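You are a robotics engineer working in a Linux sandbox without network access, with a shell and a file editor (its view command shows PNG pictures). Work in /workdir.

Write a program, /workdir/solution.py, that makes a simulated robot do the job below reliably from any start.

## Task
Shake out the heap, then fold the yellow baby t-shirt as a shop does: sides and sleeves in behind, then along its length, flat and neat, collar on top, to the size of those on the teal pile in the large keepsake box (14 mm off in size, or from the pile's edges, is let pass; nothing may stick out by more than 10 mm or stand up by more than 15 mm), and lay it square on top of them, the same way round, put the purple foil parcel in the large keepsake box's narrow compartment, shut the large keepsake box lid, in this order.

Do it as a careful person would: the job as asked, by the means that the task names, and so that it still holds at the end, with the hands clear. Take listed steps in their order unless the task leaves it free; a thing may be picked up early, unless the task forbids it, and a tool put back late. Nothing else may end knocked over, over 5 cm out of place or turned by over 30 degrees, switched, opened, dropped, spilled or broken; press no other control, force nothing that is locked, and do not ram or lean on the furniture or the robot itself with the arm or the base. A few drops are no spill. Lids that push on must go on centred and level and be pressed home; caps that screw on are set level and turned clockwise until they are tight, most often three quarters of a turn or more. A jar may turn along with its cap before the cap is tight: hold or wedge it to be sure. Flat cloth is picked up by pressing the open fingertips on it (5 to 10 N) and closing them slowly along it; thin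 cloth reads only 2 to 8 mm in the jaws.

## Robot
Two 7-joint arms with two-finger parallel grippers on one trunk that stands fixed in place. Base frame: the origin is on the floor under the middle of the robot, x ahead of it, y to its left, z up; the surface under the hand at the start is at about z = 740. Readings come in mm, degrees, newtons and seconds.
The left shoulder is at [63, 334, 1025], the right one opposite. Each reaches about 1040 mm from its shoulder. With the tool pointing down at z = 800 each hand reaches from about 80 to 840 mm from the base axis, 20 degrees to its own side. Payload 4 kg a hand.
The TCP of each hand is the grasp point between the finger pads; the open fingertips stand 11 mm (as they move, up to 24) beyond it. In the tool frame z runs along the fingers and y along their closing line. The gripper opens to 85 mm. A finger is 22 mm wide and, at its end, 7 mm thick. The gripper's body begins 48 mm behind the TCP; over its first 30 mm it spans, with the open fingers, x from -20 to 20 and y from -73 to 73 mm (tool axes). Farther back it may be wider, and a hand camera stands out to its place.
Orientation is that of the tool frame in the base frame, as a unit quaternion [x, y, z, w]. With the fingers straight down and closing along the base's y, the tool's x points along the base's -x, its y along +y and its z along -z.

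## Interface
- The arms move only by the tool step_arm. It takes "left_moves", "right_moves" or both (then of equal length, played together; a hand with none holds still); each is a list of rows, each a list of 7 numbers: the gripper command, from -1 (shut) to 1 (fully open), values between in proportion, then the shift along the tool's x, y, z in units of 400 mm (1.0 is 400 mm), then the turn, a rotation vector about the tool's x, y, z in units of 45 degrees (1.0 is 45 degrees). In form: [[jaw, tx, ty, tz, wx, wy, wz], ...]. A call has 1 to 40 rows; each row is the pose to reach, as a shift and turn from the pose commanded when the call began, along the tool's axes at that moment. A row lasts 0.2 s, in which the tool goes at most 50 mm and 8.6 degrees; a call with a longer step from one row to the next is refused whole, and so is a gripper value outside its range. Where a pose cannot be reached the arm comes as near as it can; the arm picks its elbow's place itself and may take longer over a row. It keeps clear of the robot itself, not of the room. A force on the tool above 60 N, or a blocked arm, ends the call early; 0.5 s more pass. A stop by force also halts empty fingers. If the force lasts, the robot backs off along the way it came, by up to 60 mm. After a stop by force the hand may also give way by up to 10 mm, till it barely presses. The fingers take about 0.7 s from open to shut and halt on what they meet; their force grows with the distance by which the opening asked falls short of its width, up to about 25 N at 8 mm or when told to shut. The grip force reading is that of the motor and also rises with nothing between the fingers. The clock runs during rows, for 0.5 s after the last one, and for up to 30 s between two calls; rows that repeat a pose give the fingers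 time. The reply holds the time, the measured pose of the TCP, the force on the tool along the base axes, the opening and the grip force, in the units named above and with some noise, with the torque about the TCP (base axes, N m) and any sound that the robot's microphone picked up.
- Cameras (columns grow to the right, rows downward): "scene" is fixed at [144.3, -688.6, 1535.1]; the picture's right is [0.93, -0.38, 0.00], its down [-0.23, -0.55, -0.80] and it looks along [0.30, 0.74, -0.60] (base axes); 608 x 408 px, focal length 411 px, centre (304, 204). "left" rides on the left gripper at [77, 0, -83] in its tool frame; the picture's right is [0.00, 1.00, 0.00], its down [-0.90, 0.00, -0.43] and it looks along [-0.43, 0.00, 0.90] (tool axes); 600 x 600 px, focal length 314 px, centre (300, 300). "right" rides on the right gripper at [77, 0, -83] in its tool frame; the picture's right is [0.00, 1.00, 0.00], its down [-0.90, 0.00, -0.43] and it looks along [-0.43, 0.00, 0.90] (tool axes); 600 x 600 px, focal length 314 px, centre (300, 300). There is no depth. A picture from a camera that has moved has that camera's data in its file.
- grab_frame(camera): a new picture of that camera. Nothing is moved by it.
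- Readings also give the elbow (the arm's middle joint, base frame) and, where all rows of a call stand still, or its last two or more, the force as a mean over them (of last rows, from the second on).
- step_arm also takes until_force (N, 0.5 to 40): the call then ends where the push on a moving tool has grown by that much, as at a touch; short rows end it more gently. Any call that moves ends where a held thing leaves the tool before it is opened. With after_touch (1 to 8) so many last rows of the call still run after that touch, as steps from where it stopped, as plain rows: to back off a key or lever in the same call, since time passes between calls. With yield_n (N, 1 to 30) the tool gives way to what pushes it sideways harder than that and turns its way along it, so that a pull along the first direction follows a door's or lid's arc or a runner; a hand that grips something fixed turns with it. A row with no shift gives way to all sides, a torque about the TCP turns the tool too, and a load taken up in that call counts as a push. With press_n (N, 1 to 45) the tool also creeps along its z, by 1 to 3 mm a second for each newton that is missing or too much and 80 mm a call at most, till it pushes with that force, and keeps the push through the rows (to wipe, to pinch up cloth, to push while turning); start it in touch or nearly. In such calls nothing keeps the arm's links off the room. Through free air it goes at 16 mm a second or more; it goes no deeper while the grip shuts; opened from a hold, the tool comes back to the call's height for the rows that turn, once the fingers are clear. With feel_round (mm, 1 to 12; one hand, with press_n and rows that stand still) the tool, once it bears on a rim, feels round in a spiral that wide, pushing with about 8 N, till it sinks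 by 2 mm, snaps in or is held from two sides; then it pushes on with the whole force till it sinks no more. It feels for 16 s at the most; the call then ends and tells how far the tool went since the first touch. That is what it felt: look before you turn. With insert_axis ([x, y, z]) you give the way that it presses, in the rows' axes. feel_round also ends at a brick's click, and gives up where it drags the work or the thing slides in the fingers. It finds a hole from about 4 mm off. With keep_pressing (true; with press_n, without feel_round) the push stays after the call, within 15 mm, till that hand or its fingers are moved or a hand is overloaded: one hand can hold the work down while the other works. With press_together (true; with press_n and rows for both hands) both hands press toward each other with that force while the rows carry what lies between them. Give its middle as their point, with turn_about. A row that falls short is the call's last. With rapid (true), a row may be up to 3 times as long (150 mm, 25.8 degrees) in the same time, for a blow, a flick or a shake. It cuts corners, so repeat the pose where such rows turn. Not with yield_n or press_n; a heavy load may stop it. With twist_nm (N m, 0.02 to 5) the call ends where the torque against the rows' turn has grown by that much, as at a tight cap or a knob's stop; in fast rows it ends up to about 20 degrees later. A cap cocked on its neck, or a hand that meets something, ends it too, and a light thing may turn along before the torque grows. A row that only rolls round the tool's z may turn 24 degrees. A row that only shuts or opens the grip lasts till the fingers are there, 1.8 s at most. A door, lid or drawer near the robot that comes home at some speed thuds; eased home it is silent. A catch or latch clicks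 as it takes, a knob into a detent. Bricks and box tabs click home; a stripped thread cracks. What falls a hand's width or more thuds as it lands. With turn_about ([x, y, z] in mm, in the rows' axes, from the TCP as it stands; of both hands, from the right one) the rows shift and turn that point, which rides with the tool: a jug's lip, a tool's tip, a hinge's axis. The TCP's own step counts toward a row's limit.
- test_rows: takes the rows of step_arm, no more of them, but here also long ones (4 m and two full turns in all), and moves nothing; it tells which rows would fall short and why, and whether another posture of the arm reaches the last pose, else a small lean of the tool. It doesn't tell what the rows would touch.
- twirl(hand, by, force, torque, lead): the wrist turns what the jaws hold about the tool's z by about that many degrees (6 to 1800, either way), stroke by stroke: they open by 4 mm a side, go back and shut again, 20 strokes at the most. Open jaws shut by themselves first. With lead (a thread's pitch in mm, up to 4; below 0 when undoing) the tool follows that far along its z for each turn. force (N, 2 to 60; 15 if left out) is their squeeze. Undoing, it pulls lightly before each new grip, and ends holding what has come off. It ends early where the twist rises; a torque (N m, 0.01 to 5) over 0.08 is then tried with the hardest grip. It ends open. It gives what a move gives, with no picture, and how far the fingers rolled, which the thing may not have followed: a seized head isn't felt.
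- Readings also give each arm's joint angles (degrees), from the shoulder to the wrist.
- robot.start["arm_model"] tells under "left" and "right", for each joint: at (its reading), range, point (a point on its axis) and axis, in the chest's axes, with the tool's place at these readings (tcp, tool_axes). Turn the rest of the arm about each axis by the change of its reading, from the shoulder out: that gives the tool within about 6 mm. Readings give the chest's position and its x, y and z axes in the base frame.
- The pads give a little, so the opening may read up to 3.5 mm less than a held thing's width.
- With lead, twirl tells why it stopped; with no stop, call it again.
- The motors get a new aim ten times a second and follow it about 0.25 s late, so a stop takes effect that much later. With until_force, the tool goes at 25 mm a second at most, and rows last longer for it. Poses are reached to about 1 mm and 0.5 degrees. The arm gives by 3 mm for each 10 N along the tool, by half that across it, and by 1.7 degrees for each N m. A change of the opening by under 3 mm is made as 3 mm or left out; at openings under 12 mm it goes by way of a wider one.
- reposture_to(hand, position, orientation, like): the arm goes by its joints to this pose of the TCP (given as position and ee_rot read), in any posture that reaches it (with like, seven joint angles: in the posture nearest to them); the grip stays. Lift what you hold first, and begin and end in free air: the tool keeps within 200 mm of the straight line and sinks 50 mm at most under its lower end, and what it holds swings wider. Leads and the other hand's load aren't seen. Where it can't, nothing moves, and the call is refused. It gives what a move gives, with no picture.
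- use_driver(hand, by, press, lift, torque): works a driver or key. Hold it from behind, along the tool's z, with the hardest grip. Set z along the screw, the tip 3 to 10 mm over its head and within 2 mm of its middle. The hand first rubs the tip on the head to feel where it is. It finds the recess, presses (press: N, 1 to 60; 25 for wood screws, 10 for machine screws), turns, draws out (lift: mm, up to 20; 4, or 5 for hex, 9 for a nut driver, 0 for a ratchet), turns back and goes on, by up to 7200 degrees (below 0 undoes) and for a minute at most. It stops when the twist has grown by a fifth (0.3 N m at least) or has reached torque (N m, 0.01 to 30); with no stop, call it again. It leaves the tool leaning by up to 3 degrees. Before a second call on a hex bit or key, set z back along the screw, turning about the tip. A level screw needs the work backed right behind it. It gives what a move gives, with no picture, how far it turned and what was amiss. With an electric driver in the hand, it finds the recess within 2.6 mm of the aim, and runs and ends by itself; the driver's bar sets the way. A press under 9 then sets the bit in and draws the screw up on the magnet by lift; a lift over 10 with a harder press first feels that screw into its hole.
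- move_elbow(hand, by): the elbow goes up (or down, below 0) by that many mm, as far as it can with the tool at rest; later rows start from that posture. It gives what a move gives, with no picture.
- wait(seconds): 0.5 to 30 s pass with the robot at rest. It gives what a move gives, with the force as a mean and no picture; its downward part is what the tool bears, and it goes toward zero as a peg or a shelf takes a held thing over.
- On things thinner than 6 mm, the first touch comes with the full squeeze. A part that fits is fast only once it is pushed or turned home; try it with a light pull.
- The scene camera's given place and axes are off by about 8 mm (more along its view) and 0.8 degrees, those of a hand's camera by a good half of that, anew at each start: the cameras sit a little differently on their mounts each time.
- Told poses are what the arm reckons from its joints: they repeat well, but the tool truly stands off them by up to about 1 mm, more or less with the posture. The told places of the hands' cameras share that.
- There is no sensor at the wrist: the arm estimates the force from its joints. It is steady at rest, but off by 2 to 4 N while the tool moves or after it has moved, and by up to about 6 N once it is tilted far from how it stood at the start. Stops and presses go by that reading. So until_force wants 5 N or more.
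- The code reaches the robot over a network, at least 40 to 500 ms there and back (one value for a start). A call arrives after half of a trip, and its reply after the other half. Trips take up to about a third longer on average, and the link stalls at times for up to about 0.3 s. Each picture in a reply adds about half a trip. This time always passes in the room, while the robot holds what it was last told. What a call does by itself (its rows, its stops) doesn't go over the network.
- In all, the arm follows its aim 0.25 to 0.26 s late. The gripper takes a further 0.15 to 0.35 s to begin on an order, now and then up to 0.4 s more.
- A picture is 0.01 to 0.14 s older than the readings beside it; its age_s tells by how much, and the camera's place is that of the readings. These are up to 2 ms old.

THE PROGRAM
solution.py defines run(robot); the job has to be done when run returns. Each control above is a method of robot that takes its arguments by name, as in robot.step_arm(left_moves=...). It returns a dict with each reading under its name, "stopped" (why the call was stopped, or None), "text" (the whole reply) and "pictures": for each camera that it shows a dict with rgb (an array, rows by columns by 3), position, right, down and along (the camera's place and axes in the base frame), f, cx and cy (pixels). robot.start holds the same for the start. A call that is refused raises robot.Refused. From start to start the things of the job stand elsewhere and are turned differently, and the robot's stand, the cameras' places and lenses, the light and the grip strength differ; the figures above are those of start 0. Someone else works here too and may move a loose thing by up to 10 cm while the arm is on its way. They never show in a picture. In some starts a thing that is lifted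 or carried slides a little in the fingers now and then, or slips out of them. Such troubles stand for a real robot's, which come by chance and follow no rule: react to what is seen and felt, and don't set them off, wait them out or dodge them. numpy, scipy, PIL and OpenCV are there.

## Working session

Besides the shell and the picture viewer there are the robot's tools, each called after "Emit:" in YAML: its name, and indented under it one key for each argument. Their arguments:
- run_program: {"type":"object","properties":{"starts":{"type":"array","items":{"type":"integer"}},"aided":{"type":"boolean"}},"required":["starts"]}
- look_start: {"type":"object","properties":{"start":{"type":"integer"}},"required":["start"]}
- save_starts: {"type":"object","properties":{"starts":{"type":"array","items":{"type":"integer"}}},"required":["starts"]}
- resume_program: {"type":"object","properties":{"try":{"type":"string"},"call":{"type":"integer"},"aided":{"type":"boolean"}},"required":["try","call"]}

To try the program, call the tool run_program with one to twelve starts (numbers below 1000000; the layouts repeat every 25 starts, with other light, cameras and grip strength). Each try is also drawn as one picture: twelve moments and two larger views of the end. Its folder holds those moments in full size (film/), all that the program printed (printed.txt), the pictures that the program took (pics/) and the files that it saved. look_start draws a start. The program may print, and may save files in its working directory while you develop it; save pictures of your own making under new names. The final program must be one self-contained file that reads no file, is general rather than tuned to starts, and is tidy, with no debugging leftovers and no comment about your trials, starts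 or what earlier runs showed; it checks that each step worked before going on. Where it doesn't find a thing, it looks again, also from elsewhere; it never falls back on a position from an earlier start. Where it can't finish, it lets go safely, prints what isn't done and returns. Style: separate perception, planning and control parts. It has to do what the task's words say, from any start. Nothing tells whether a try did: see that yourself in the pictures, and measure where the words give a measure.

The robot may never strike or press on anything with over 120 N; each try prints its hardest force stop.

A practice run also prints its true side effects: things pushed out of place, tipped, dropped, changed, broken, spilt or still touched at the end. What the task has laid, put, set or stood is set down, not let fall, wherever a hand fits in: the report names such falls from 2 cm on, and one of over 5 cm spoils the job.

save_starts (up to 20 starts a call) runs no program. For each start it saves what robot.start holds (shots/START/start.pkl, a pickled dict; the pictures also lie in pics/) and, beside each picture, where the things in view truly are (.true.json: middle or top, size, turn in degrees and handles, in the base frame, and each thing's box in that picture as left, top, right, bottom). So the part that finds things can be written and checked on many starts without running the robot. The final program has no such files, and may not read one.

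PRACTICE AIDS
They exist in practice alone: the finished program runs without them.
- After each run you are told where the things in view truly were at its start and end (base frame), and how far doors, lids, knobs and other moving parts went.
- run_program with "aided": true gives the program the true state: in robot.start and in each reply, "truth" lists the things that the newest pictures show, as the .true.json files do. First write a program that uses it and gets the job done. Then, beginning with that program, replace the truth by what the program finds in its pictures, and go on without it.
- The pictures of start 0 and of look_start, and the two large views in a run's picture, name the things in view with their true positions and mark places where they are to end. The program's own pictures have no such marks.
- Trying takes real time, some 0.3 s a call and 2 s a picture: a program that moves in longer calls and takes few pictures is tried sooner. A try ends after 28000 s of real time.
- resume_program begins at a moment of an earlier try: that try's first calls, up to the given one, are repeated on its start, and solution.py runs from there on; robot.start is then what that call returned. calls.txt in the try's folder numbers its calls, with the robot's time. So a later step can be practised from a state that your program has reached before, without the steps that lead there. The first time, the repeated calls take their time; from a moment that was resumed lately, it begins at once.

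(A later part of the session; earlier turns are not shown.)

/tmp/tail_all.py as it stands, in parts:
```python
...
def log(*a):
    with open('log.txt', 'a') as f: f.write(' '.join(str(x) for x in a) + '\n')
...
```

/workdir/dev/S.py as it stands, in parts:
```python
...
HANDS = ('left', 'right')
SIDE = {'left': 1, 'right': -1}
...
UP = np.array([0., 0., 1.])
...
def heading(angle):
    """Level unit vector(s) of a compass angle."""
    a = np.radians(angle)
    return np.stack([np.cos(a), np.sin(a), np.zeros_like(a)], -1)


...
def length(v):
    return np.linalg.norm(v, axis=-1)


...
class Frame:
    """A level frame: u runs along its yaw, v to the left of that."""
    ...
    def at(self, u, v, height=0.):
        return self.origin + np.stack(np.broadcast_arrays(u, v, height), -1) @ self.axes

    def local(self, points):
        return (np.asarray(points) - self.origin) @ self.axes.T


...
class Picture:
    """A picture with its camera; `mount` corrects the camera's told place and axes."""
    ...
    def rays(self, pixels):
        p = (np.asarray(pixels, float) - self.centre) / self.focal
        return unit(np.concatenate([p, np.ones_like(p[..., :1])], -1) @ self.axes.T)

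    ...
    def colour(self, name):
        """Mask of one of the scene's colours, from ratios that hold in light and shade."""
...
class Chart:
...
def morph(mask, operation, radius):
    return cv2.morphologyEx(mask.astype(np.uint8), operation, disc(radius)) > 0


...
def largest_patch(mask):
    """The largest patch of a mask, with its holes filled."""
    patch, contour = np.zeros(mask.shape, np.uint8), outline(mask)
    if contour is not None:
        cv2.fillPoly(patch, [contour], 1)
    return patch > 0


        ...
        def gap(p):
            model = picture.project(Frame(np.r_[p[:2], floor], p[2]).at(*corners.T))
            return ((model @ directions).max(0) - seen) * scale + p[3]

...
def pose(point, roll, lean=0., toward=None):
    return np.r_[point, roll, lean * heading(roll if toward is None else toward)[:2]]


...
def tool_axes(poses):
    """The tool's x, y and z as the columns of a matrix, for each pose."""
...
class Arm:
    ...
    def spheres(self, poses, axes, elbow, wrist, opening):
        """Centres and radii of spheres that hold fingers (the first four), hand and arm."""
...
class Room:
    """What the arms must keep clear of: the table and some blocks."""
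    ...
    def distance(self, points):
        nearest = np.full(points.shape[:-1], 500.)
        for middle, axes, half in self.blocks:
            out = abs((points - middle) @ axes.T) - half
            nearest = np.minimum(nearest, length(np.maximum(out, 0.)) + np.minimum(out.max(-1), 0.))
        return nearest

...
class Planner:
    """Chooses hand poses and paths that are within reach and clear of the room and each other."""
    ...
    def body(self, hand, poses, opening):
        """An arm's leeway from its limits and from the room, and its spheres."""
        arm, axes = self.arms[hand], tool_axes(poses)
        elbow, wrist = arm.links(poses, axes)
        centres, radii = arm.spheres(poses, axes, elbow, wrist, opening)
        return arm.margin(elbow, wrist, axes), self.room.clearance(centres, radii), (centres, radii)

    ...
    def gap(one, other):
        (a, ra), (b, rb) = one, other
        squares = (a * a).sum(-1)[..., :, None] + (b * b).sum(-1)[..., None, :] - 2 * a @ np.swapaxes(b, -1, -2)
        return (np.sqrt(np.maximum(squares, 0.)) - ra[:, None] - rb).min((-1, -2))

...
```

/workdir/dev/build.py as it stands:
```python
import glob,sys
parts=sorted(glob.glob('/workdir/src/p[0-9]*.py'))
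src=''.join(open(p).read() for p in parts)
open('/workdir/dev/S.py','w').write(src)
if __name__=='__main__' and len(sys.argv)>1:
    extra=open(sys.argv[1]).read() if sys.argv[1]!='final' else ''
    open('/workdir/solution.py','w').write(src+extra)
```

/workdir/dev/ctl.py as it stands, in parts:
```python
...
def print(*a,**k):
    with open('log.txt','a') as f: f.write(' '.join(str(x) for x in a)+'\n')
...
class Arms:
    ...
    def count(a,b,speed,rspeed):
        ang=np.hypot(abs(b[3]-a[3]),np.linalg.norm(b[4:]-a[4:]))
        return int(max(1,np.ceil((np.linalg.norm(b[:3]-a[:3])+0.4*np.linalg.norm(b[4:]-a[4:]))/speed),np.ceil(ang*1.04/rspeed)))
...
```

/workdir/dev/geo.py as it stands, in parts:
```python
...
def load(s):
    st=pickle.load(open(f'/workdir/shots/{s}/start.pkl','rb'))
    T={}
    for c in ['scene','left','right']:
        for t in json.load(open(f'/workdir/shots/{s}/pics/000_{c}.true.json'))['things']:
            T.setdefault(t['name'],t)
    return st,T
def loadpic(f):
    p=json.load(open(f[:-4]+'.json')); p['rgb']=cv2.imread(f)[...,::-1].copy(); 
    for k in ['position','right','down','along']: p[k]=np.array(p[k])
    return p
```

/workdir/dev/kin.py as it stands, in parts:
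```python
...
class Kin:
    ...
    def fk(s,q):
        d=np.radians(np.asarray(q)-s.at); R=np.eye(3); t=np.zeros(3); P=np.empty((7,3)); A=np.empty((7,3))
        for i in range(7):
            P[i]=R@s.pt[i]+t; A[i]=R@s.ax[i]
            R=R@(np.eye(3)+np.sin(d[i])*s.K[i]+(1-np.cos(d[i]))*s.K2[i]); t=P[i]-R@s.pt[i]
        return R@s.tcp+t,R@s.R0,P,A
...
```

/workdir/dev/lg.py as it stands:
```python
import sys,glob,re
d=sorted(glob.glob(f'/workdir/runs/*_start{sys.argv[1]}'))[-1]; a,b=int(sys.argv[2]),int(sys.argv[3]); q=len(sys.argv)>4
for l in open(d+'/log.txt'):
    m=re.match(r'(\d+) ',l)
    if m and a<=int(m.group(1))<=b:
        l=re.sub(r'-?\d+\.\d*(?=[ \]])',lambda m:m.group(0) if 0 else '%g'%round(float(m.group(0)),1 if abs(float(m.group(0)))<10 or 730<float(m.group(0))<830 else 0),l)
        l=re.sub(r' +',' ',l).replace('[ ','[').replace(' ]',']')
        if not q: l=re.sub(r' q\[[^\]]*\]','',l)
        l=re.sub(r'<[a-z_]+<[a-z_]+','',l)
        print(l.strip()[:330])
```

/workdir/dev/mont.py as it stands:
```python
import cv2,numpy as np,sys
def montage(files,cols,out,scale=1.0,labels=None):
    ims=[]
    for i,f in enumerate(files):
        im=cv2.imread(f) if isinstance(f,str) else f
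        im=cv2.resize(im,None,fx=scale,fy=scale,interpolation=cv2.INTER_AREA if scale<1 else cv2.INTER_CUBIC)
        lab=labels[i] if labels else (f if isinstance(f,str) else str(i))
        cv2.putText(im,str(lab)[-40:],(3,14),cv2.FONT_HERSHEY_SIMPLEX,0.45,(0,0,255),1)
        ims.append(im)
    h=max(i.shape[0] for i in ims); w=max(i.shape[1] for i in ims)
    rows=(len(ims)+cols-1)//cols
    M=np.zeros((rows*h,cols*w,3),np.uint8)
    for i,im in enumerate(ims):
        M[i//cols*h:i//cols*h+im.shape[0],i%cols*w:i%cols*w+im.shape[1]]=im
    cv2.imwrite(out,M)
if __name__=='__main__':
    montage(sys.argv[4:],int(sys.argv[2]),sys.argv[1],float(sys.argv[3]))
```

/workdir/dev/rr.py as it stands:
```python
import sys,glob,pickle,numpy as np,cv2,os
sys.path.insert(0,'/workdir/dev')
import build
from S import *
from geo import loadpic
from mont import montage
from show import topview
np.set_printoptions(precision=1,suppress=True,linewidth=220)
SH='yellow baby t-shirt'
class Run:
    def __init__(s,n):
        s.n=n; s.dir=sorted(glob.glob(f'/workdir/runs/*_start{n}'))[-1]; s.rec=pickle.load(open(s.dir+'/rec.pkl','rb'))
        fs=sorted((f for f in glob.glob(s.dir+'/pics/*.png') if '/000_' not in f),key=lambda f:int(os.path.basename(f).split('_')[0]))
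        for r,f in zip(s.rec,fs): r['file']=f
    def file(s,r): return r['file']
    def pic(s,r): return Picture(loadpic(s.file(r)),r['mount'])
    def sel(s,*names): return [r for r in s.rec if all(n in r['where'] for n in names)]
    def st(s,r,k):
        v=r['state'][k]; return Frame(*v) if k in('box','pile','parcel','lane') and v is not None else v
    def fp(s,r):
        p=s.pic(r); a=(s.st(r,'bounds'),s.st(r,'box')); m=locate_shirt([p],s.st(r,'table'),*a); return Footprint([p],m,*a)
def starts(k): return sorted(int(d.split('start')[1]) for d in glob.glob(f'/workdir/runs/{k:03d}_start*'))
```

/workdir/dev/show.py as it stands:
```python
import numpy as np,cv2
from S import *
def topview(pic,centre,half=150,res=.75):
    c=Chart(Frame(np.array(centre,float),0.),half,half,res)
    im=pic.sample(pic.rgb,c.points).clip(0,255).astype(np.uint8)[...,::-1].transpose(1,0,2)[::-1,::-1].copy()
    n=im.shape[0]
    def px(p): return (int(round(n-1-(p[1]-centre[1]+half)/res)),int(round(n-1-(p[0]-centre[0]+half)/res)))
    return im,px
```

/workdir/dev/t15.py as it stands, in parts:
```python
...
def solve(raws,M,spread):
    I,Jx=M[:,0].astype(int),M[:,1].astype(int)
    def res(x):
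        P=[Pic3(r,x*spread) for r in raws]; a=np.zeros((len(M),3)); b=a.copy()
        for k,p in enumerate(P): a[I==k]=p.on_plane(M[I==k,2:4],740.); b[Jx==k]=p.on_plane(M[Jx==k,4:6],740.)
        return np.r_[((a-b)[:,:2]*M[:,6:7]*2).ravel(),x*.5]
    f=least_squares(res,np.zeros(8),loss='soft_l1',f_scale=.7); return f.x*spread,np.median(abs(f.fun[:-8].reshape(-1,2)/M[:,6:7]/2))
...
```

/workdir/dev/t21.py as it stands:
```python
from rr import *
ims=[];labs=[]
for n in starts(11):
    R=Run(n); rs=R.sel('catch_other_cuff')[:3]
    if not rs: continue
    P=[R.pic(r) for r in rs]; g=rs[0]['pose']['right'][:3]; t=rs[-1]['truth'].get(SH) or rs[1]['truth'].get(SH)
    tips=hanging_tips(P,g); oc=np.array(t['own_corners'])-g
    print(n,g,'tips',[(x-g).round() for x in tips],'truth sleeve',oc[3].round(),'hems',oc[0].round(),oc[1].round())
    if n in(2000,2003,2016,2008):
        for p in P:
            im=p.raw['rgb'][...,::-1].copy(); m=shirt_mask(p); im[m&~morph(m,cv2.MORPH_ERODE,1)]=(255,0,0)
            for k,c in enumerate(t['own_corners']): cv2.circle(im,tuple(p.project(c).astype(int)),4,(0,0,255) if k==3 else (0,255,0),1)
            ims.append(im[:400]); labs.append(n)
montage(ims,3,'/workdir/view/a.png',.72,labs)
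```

View /workdir/view/a.png

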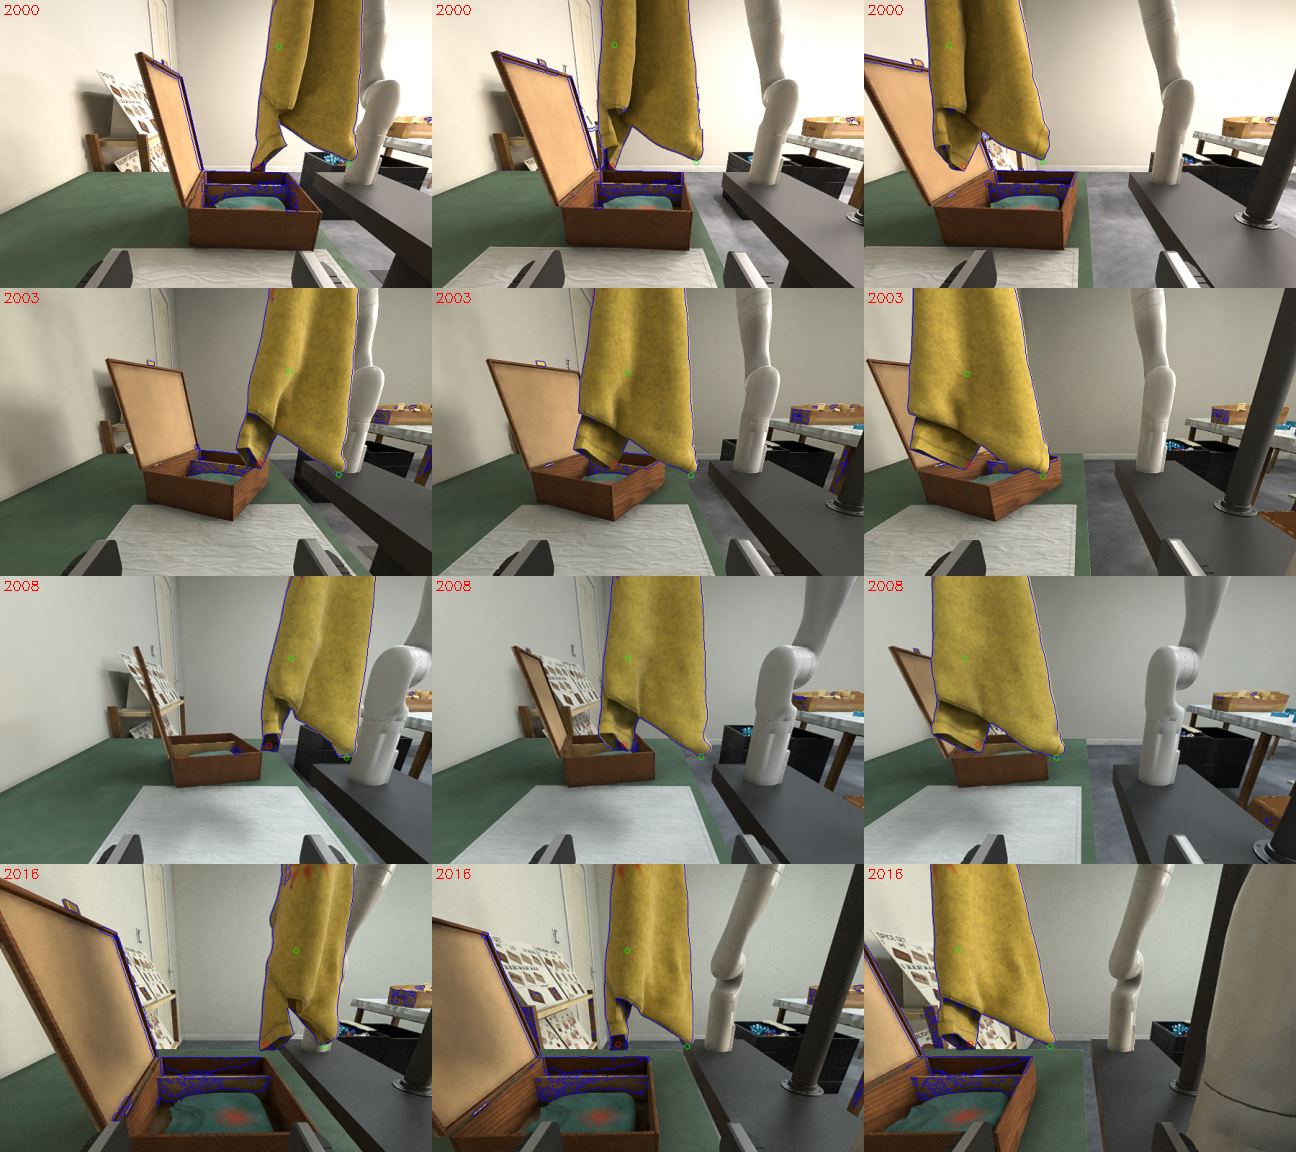

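```bash
cd /workdir && for n in 2005 2014 2019 2022 2003; do echo "== $n"; k=$(grep -B400 -m1 "^FAILED" runs/011_start$n/log.txt | grep -E "^[0-9]+ " | tail -1 | cut -d' ' -f1); python3 dev/lg.py $n $((k-3)) $k q | cut -c1-300; done; for n in 2000 2003 2005 2007 2008 2011 2012 2014 2016 2019 2022 2023; do echo -n "$n: "; grep -o "el[0-9]*" runs/011_start$n/log.txt | cut -c3- | sort -n | tail -1 | tr '\n' ' '; done
cat > dev/t22.py <<'E'
from rr import *
ims=[];labs=[]
for n in map(int,sys.argv[1:]):
    R=Run(n); L=R.st(R.rec[-1],'lane')
    rs=[r for r in R.sel('shirt_outline') if r['cam']=='left'][-7:]
    row=[topview(R.pic(r),L.at(225,0),235,2.5)[0] for r in rs]; row=[row[0]*0]*(7-len(row))+row
    b=[r for r in R.sel('lay_on_pile','box_view') if 'measure_box' not in r['where']]
    row.append(topview(R.pic(b[-1]),R.st(b[-1],'pile').origin+10*UP,141,1.5)[0] if b else row[0]*0)
    ims+=row; labs+=[n]+['']*7
    if b: print(n,b[-1]['truth'][SH]['top_z'])
montage(ims,8,'/workdir/view/a.png',1,labs)
E
cd dev; python3 t22.py 2007 2008 2011 2012 2019 2023 | cut -c1-200
```

```text
== 2005
53 [161|770] inspect step 19 l[466 228 1144 8.2 8 0.1] F[-0.4 -1.5 0.2] w85 el6 q[24 8 10 76 1 88 -22] r[340 -230 1170 -20 0.3 0.2] F[-0.6 0.7 -2.8] w85 el8 q[41 -3 21 82 1 100 -41]
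54 [161|771] inspect PIC left
55 [167|777] take_cloth step 17 l[675 353 801.2 -84 0 -0] F[1 -1.4 1.2] w38 el18 q[-4 53 -5 64 4 63 84] r[698 154 800 56 8.4 12] F[0 0.3 -1.4] w38 el13 q[35 75 0 17 -6 74 22]
56 [170|787] take_cloth step 10 l[675 354 742.8 -84 -0.1 -0.1] F[-0.5 1.9 4.4] w14 el19 q[-5 58 -5 66 5 56 83] r[698 161 746.6 57 8.7 13] F[-0.5 -0.8 -2] w14 el10 q[35 78 0 21 -6 67 23] STOP stopped in row 8 (right hand): the arm was blocked; the commanded pose is now the measured one
== 2014
37 [99|441] catch_other_cuff step 19 l[217 300 915 -90 -0.3 -90] F[3.9 -1.6 -1.7] w85 el256 q[-96 77 -46 123 -6 71 137]
38 [99|443] catch_other_cuff PIC left
39 [102|469] catch_other_cuff step 11 l[368 66 915 -90 -0.4 -90] F[1.4 -1.2 -0.7] w60 el386 q[-57 94 -65 127 -25 24 136]
40 [104|483] catch_other_cuff step 1 l[368 66 915 -90 -0.1 -90] F[1.3 -1.2 -0.7] w2.2 el386 q[-57 94 -65 127 -25 24 137]
== 2019
87 [261|1171] inspect step 3 l[340 280 1170 20 0 -0.2] F[1.3 0.3 -1.3] w85 el6 q[23 -4 12 83 1 101 -31] r[454 -87 1066 17 8 -0.1] F[1.7 -1.4 -0.9] w85 el3 q[37 15 3 81 4 77 -18]
88 [261|1172] inspect PIC right
89 [263|1174] inspect step 3 l[340 280 1170 20 0 -0.2] F[0.7 0.3 -0.9] w85 el5 q[23 -4 12 83 1 101 -31] r[454 -81 1206 17 8 0] F[0.8 -1.6 -1.1] w85 el3 q[37 18 3 51 4 104 -16]
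90 [263|1175] inspect PIC right
== 2022
54 [152|773] inspect PIC left
55 [157|779] take_cloth step 13 l[737.4 183 799.2 -90 0.1 0.2] F[0.8 1.3 1.6] w38 el9 q[12 66 -2 35 2 78 77] r[736.6 -28 799.6 70 3.5 9.3] F[0.1 0.4 0] w38 el36 q[16 70 -20 30 12 75 45]
56 [165|831] take_cloth step 10 l[739.5 181 742.7 -90 0.5 -0.2] F[0.9 1.5 8.1] w4 el9 q[12 70 -2 39 2 72 77] r[737.1 -26 743.6 70 3.3 9.6] F[-1.8 1.2 6.5] w4 el38 q[16 74 -20 32 12 69 45]
57 [167|846] shake_and_lay step 13 l[641 179 866 -90 0.3 -0.2] F[1 -1.7 -0.7] w3.6 el10 q[13 47 -2 65 2 68 75] r[642 -26 867 70 3.2 9.2] F[-0.2 0.4 0.2] w0 el62 q[14 52 -23 59 13 65 37] STOP stopped in row 5 (right hand): the held thing left the tool; the commanded pose is now the measured one !! st
== 2003
56 [138|636] catch_other_cuff PIC left
57 [144|663] catch_other_cuff step 16 l[506 -6.2 860 -90 -0.4 -90] F[-0.5 -1.3 -2.1] w60 el234 q[-29 84 -46 100 -60 49 159]
58 [146|672] catch_other_cuff step 1 l[506 -6.3 860 -90 -0.1 -90] F[-0.5 -1.3 -2.1] w0 el234 q[-29 84 -46 100 -60 49 159]
59 [148|682] catch_other_cuff step 4 l[506 114 860 -90 -0.3 -90] F[0.2 -0.4 -1.8] w60 el190 q[-39 80 -38 97 -50 63 152]
2000: 193 2003: 234 2005: 171 2007: 137 2008: 409 2011: 168 2012: 146 2014: 390 2016: 288 2019: 187 2022: 154 2023: 163 2007 829.0
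2008 822.0
2011 821.0
2012 822.0
2023 829.0
```

View /workdir/view/a.png

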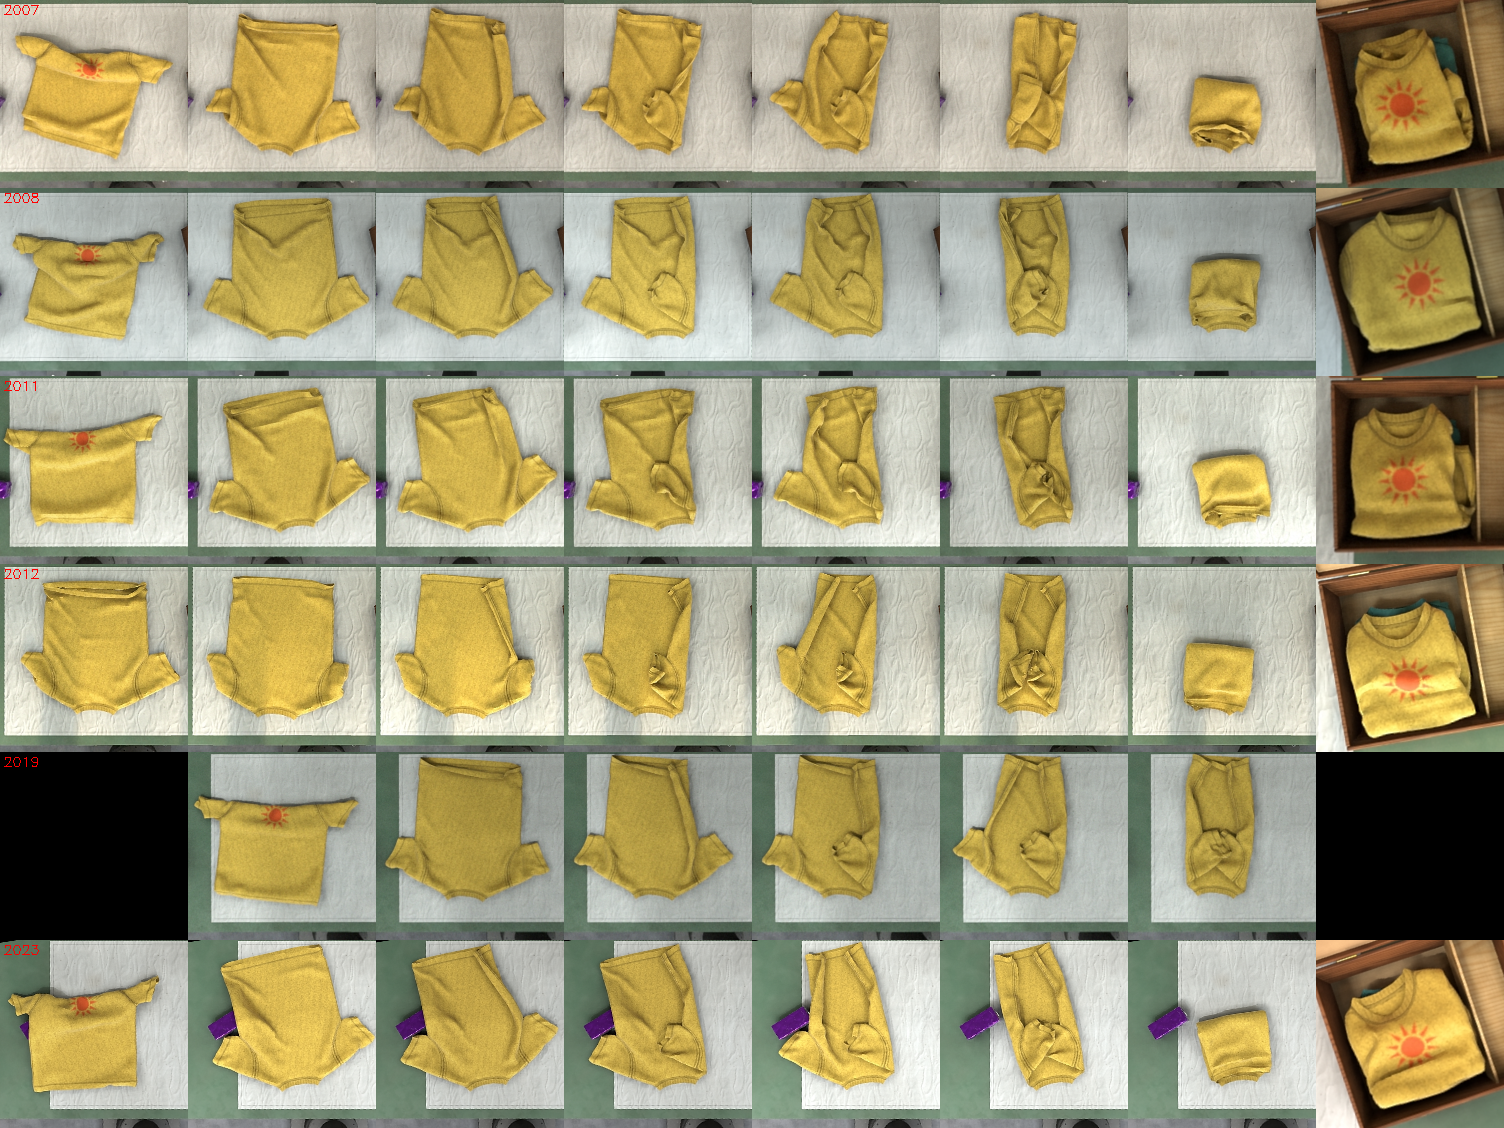

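```bash
cd /workdir/dev && cat > t23.py <<'E'
from rr import *
ims=[];labs=[]
for n in map(int,sys.argv[1:]):
    R=Run(n); L=R.st(R.rec[-1],'lane')
    rs=[r for r in R.sel('shirt_outline') if r['cam']=='left'][-6:]
    for k in (0,1,2,4):
        r=rs[k]; im,px=topview(R.pic(r),L.at(230,0),200,1.05); t=r['truth'][SH]
        for c in t['own_corners']: cv2.circle(im,px(c),3,(0,0,255),1)
        ims.append(im); labs.append('%d top %d'%(n,t['top_z']-740))
montage(ims,4,'/workdir/view/a.png',1,labs)
E
python3 t23.py 2012 2008 | cut -c1-200; python3 lg.py 2012 60 76 | grep -v inspect | sed 's/ r\[34.*//' | cut -c1-130
```

```text
60 [177|851] shake_and_lay step 18 l[789.7 338 747.4 -90 3.4 -0.2] F[2 1.3 2.3] w3.1 el15 r[790.9 117 748.5 90 19 19] F[-2.4 -1.1 
61 [180|867] shake_and_lay step 4 l[802.2 339 806.3 -90 3.8 -0.3] F[2.9 -0.2 0.5] w38 el15 r[802.6 117 807.6 90 19 19] F[-1.5 -0.5
64 [191|879] take_cloth step 16 l[794.6 337 799.9 -69 5.5 -14] F[3 0.3 -2] w38 el18 r[797.5 116 801 50 19 23] F[-1.6 -1.5 -1.6] w3
65 [199|930] take_cloth step 10 l[794.8 335 745.6 -69 5.6 -14] F[0.2 -1.1 6.4] w6.5 el19 r[797.6 117 748.7 51 19 24] F[-2.9 -0.6 2
66 [202|949] shake_and_lay step 13 l[539 340 1130 -70 5 -14] F[1.7 -0.1 0] w3.1 el19 r[540 117 1130 50 20 23] F[-1.1 0.3 -1.8] w2.
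67 [206|972] shake_and_lay step 8 l[489 339 1130 -70 5.2 -14] F[2.6 -0.9 0.2] w3.1 el17 r[490 117 1131 50 20 23] F[-1.9 -0.2 -2.1]
68 [211|1004] shake_and_lay step 18 l[789.4 339 746.7 -70 5.2 -14] F[1.6 1.6 -0.6] w3.1 el20 r[790.5 117 748.6 50 21 20] F[-1.8 -0
69 [213|1019] shake_and_lay step 4 l[800.6 338 804.8 -70 5.1 -14] F[1.5 2 -0.2] w38 el18 r[802 117 806.7 50 21 20] F[-3 -0.6 -2.4]
72 [221|1031] take_cloth step 9 l[785.5 108 801.6 -3.7 10 -0.8] F[2.7 -0.2 0.7] w32 el13 r[339 -252 1170 -20 0.2 0.2] F[-0.8 -0.4 
73 [229|1069] take_cloth step 10 l[786.8 109 744.1 -3.6 10 -0.7] F[1.6 2.5 5.4] w5.2 el15
74 [231|1081] turn_over step 5 l[789.8 180 748.8 -3.6 10 -0.8] F[2.4 -1.2 0.6] w2.9 el14
75 [233|1095] turn_over step 4 l[790.6 198 806.5 -3.6 9.8 -0.8] F[1.1 0.7 1] w26 el14
```

View /workdir/view/a.png

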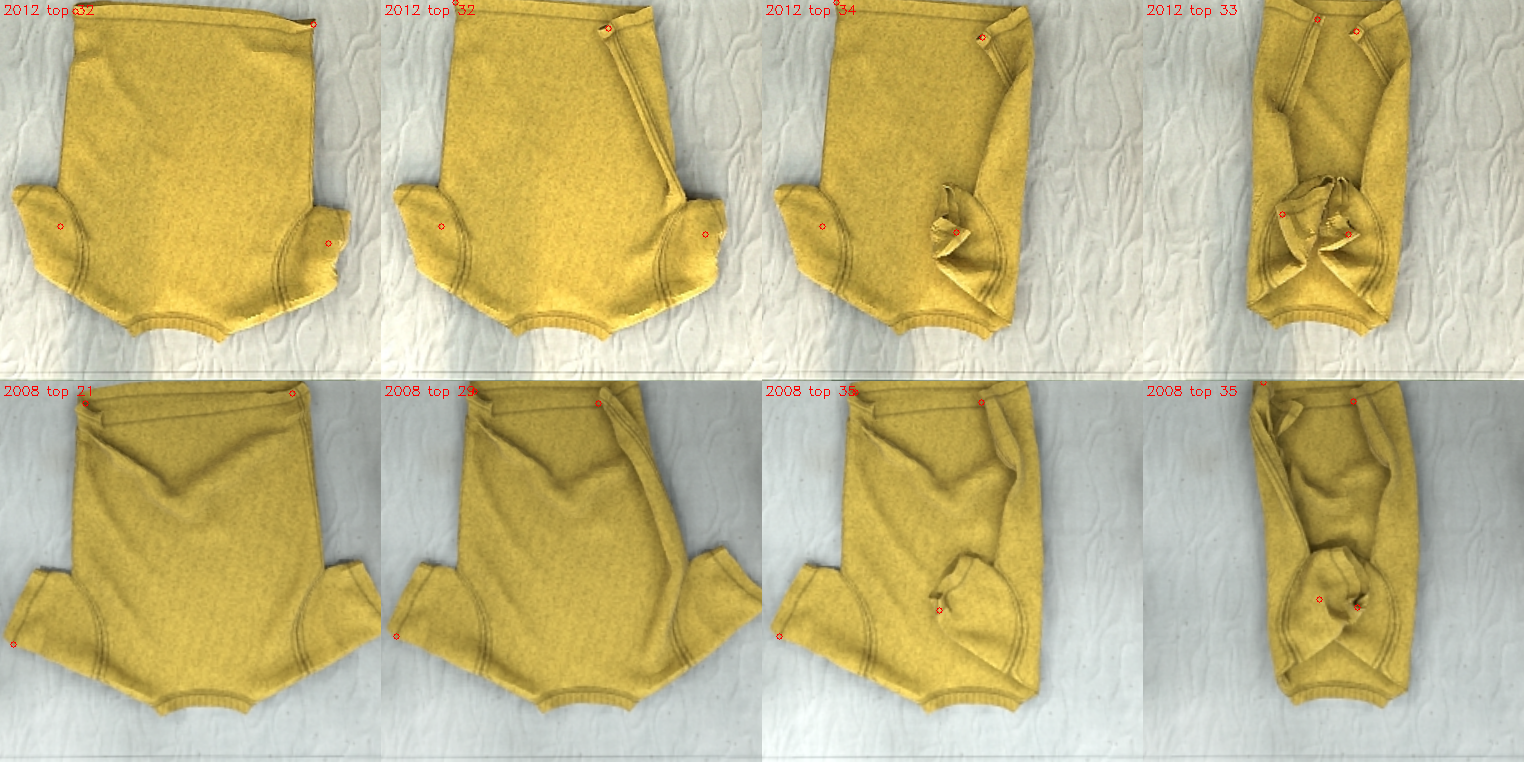

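```bash
cd /workdir/dev && cat > clr.py <<'E'
"""clearance of the logged real postures from the true box"""
from rr import *
import re
from kin import Kin
from geo import load
def truebox(n):
    st,T=load(n%25); nar=T["large keepsake box's narrow compartment"]; a=nar['yaw']+90; box=Frame(np.array(nar['top'])+101*heading(a+90),a); box.origin[2]=740; return st,box
def check(n,limit=12):
    st,box=truebox(n); R=Run(n); K={h:Kin(st,h) for h in HANDS}; P=Planner(st,Room(740.,box)); out=[]
    for l in open(R.dir+'/log.txt'):
        if re.search('shut_lid|move_parcel|lay_on_pile |pat|FAILED',l[:60]):
            if 'FAILED' in l: break
            continue
        for m in re.finditer(r' ([lr])\[([^\]]*)\] F\[[^\]]*\] w([\d.]+) el(\d+) q\[([^\]]*)\]',l):
            h='left' if m[1]=='l' else 'right'; x=np.array(m[2].split(),float); q=np.array(m[5].split(),float); J=K[h].fk(q)[2]
            c,r=P.arms[h].spheres(x,tool_axes(x),J[3],J[5],float(m[3])); d=P.room.distance(c)-r
            if d.min()<limit: out.append('%s%s %s real %.0f sph%d model %.0f el%s'%(l.split()[0],m[1],l.split()[2].split('<')[1 if '<' in l.split()[2] else 0][:12],d.min(),d.argmin(),P.body(h,x,float(m[3]))[1],m[4]))
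    b=R.st(R.sel('shirt_outline')[0],'box'); print(n,'box err',box.local(b.origin),round(b.yaw-box.yaw,1),'|',' ; '.join(out)[:400])
if __name__=='__main__':
    for n in starts(int(sys.argv[1])): check(n)
E
python3 clr.py 11 | cut -c1-420
cat > t24.py <<'E'
from clr import *
R=Run(2014); r=R.sel('catch_other_cuff')[-1]; st,box=truebox(2014); P=Planner(st,Room(740.,box)); L=R.st(r,'lane')
a={'right':r['pose']['right'],'left':pose((368,66,915),-90,90)}; print(a,L)
b={h:np.r_[L.at(145,SIDE[h]*168,410),pose(UP,L.yaw-SIDE[h]*90,18)[3:]] for h in HANDS}
for f in np.linspace(0,1,6):
    B=[P.body(h,a[h]+f*(b[h]-a[h]),0.) for h in HANDS]; print(np.array([*B[0][:2],*B[1][:2],P.gap(B[0][2],B[1][2])]))
E
python3 t24.py | cut -c1-250
```

```text
2000 box err [-0.8 -0.3 -0.5] -0.3 | 39l lay_by_cuffs real -31 sph11 model -31 el184 ; 40l lay_by_cuffs real -30 sph11 model -30 el188
2003 box err [-1.2  1.3 -0.6] 0.3 | 
2005 box err [-2.5  0.1 -0.1] 0.7 | 55r lay_by_hem real 1 sph14 model 1 el13 ; 56r lay_by_hem real -15 sph16 model -10 el10
2007 box err [ 0.2  1.1 -0.3] 0.1 | 43r lay_by_cuffs real 3 sph11 model 3 el8 ; 44r lay_by_cuffs real 1 sph11 model 1 el17 ; 79r fold_in_half real 8 sph14 model 8 el12 ; 80r fold_in_half real 3 sph15 model -0 el14 ; 89l stack_shirt real -18 sph0 model -18 el69 ; 89r stack_shirt real -18 sph0 model -18 el49
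2008 box err [-0.  -1.1  0.2] 0.2 | 89l stack_shirt real -18 sph1 model -18 el94 ; 89r stack_shirt real -16 sph0 model -16 el3
2011 box err [-1.   1.9 -0.4] 0.2 | 89l stack_shirt real -18 sph1 model -18 el66 ; 89r stack_shirt real -17 sph0 model -17 el10
2012 box err [0.6 1.1 0.3] 0.8 | 64r lay_by_hem real 12 sph12 model 12 el30 ; 65r lay_by_hem real 9 sph12 model 9 el33 ; 106l stack_shirt real -17 sph0 model -17 el72 ; 106r stack_shirt real -17 sph0 model -17 el21
2014 box err [-0.7 -0.9 -0.3] 0.1 | 
2016 box err [-0.9  1.  -0.2] 0.1 | 39l lay_by_cuffs real -27 sph12 model -27 el248 ; 40l lay_by_cuffs real -26 sph12 model -26 el248 ; 41l lay_by_cuffs real -6 sph5 model -6 el197 ; 48l lay_by_cuffs real -29 sph12 model -29 el276 ; 49l lay_by_cuffs real -27 sph12 model -27 el281
2019 box err [-2.   1.4 -0.3] 0.7 | 43r lay_by_cuffs real -5 sph11 model -5 el71 ; 44r lay_by_cuffs real -14 sph6 model -14 el82 ; 79r fold_in_half real 8 sph14 model 8 el39 ; 80r fold_in_half real 8 sph14 model 8 el40
2022 box err [-1.6  1.2  0. ] 0.2 | 
2023 box err [-0.9 -1.1  0.1] 0.4 | 48r hang_by real 7 sph15 model 11 el40 ; 96r fold_in_half real 1 sph15 model 2 el71 ; 97r fold_in_half real -0 sph15 model -1 el71 ; 106l stack_shirt real -16 sph0 model -16 el7 ; 106r stack_shirt real -16 sph0 model -16 el26
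{'right': array([ 328. ,   64.9, 1249.7,   90. ,   14.2,   53.1]), 'left': array([368.,  66., 915., -90.,   0., -90.])} Frame(origin=array([193. , 114.9, 739.7]), yaw=8.0)
[  5.2 138.   95.3 313.8 258.4]
[  3.8 221.1 108.4 296.9 204.5]
[ 54.3 289.4 121.6 277.4 183.9]
[ 96.8 347.6 127.6 256.4 197.9]
[ 80.3 403.7 108.2 233.6 191.6]
[ 59.1 453.   90.2 210.4 203.7]
```

```bash
cd /workdir/dev && cat > t25.py <<'E'
from rr import *
ims=[];labs=[]
for n in (347,372,422,447,472,497,522):
    fs=[f for f in sorted(glob.glob(f'../runs/007_start{n}/pics/*_left.png')) if loadpic(f)['position'][2]>1120 and '000_' not in f]
    for k in (1,3):
        ims.append(topview(Picture(loadpic(fs[k])),[560,90,742],210,1.9)[0]); labs.append(n)
montage(ims[0::2]+ims[1::2],7,'/workdir/view/a.png',1,labs[0::2]*2)
E
python3 t25.py | cut -c1-200
```

```text
(no output)
```

View /workdir/view/a.png

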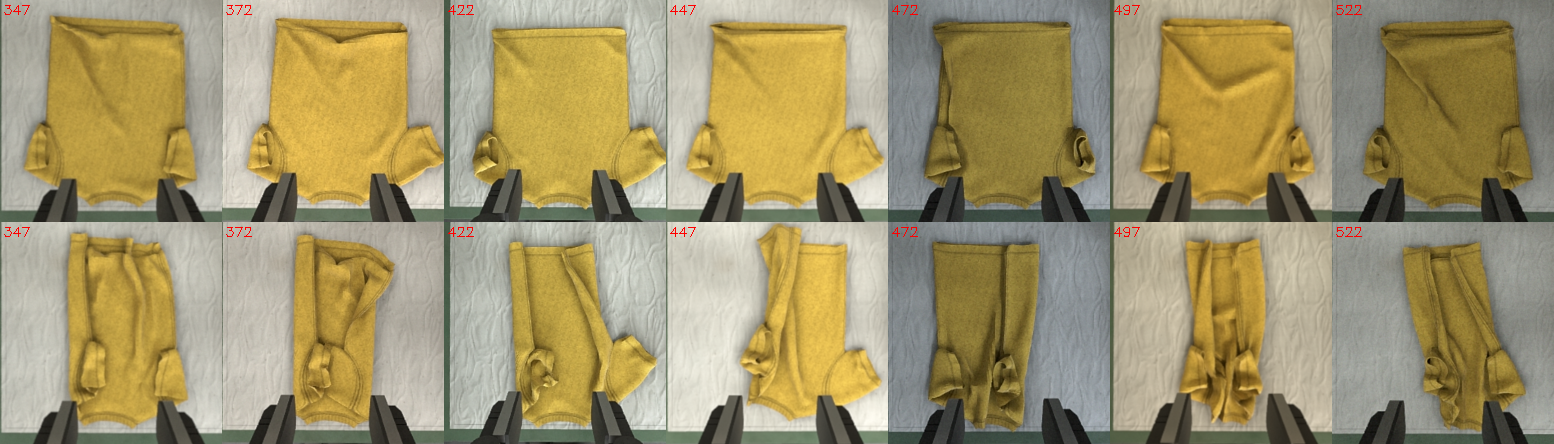

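```bash
cd /workdir/dev && cat > ed.py <<'E'
class Ed:
    def __init__(s,k):
        import glob; s.f=glob.glob(f'/workdir/src/p{k}_*.py')[0]; s.t=open(s.f).read()
    def rep(s,a,b):
        assert s.t.count(a)==1,(s.t.count(a),a[:70]); s.t=s.t.replace(a,b); return s
    def fn(s,name,new):
        """replace a def/class (any indent) by new text"""
        import re
        m=re.search(r'^( *)(def|class) '+name+r'\b',s.t,re.M); ind=m[1]
        e=re.search(r'\n\n+(?= {0,%d}\S)'%len(ind),s.t[m.start():]); end=m.start()+e.start() if e else len(s.t)-1
        new=new.strip('\n')
        if not new: s.t=s.t[:m.start()]+s.t[m.start()+e.end():] if e else s.t[:m.start()].rstrip()+'\n'
        else: s.t=s.t[:m.start()]+new+s.t[end:]
        return s
    def save(s): open(s.f,'w').write(s.t)
E
python3 - <<'E'
from ed import Ed
Ed(0).rep("from scipy.spatial","from scipy.signal import find_peaks\nfrom scipy.spatial").save()
e=Ed(1)
e.rep("""                      'glare':""","""                      'rich yellow': (red > -.1) & (red < .45) & (warm - red > .5),
                      'glare':""")
e.fn('hanging_tips','''
def hanging_tips(pictures, grip):
    """The low ends of a shirt that hangs from `grip`: where dips of its outline meet in all pictures."""
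    sightings = []
    for p in pictures:
        cloth = largest_patch(morph(morph(p.colour('rich yellow'), cv2.MORPH_CLOSE, 1), cv2.MORPH_OPEN, 3))
        bottom = np.pad((cloth * np.arange(len(cloth))[:, None]).max(0), 1)
        dips = find_peaks(bottom, height=bottom.max() - 60, prominence=5, distance=25)[0]
        columns = np.arange(len(bottom))
        sightings.append([p.rays([columns[(abs(columns - c) < 30) & (bottom > bottom[c] - 12)].mean() - 1., bottom[c]])
                          for c in dips])
    places, meetings = np.array([p.place for p in pictures]), []
    for choice in product(*[range(len(rays)) for rays in sightings]):
        across = np.array([np.eye(3) - np.outer(rays[k], rays[k]) for rays, k in zip(sightings, choice)])
        tip = np.linalg.solve(across.sum(0), np.einsum('nij,nj->i', across, places))
        miss = length(np.einsum('nij,nj->ni', across, tip - places)).max()
        if miss < 16. and length((tip - grip)[:2]) < 125. and 270. < grip[2] - tip[2] < 395.:
            meetings.append((miss + length((tip - grip)[:2] - (0., 25.)) / 20., tip))
    tips = []
    for _, tip in sorted(meetings, key=lambda m: m[0]):
        if all(abs(tip[0] - other[0]) > 40. or abs(tip[1] - other[1]) > 70. for other in tips):
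            tips.append(tip)
    return tips[:2]
''')
e.save()
E
sed -i 's/if n in(2000,2003,2016,2008)/if 0/; /^montage/d' t21.py; python3 t21.py | sed 's/array//g' | cut -c1-200
```

```text
2000 [ 481.   150.  1249.5] tips [([ -51.,   60., -317.]), ([  42.,   70., -317.])] truth sleeve [  51.   32. -333.] hems [ -62.   50. -324.] [  39.   31. -197.]
2003 [ 427.   150.  1249.4] tips [([ -51.,   42., -357.]), ([  58.,   32., -352.])] truth sleeve [  45.   22. -349.] hems [ -62.   37. -362.] [  20.   28. -238.]
2005 [ 430.   145.5 1249.9] tips [([ -50.,   21., -355.])] truth sleeve [  38.   32. -358.] hems [ -66.   14. -368.] [  18.   34. -244.]
2007 [ 529.   150.  1249.7] tips [([ -52.,  -19., -353.])] truth sleeve [  25.   55. -351.] hems [ -69.    0. -361.] [  12.   42. -235.]
2008 [ 382.   -60.  1250.2] tips [([ -64.,   32., -344.])] truth sleeve [  37.   25. -335.] hems [ -74.   31. -351.] [  26.   41. -230.]
2011 [ 478.   -60.  1249.6] tips [([  22.,   77., -344.])] truth sleeve [  27.   47. -353.] hems [ -61.   -6. -357.] [   9.   66. -230.]
2012 [ 529.   150.  1250.3] tips [([  54.,   32., -355.]), ([ -55.,   36., -361.])] truth sleeve [  43.   16. -353.] hems [ -66.   34. -366.] [  33.   35. -240.]
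2014 [ 328.    64.9 1249.7] tips [([  36.,   74., -335.])] truth sleeve [  37.   31. -349.] hems [ -71.   11. -367.] [  20.   46. -239.]
2016 [ 325.   150.  1249.8] tips [([ -54.,   15., -345.]), ([  36.,   77., -332.])] truth sleeve [  37.   40. -344.] hems [ -67.   -4. -360.] [  19.   61. -233.]
2019 [ 424.   150.  1249.7] tips [([ -62.,   10., -362.]), ([  47.,   47., -348.])] truth sleeve [  38.   20. -355.] hems [ -76.   17. -366.] [  38.   50. -238.]
2022 [ 475.    30.5 1250. ] tips [([ -55.,   39., -352.])] truth sleeve [  51.   23. -348.] hems [ -67.   39. -358.] [  12.   24. -237.]
2023 [ 475.   150.  1250.1] tips [([  18.,   78., -319.])] truth sleeve [   8.   -6. -331.] hems [  19.   92. -321.] [  15.   -4. -200.]
```

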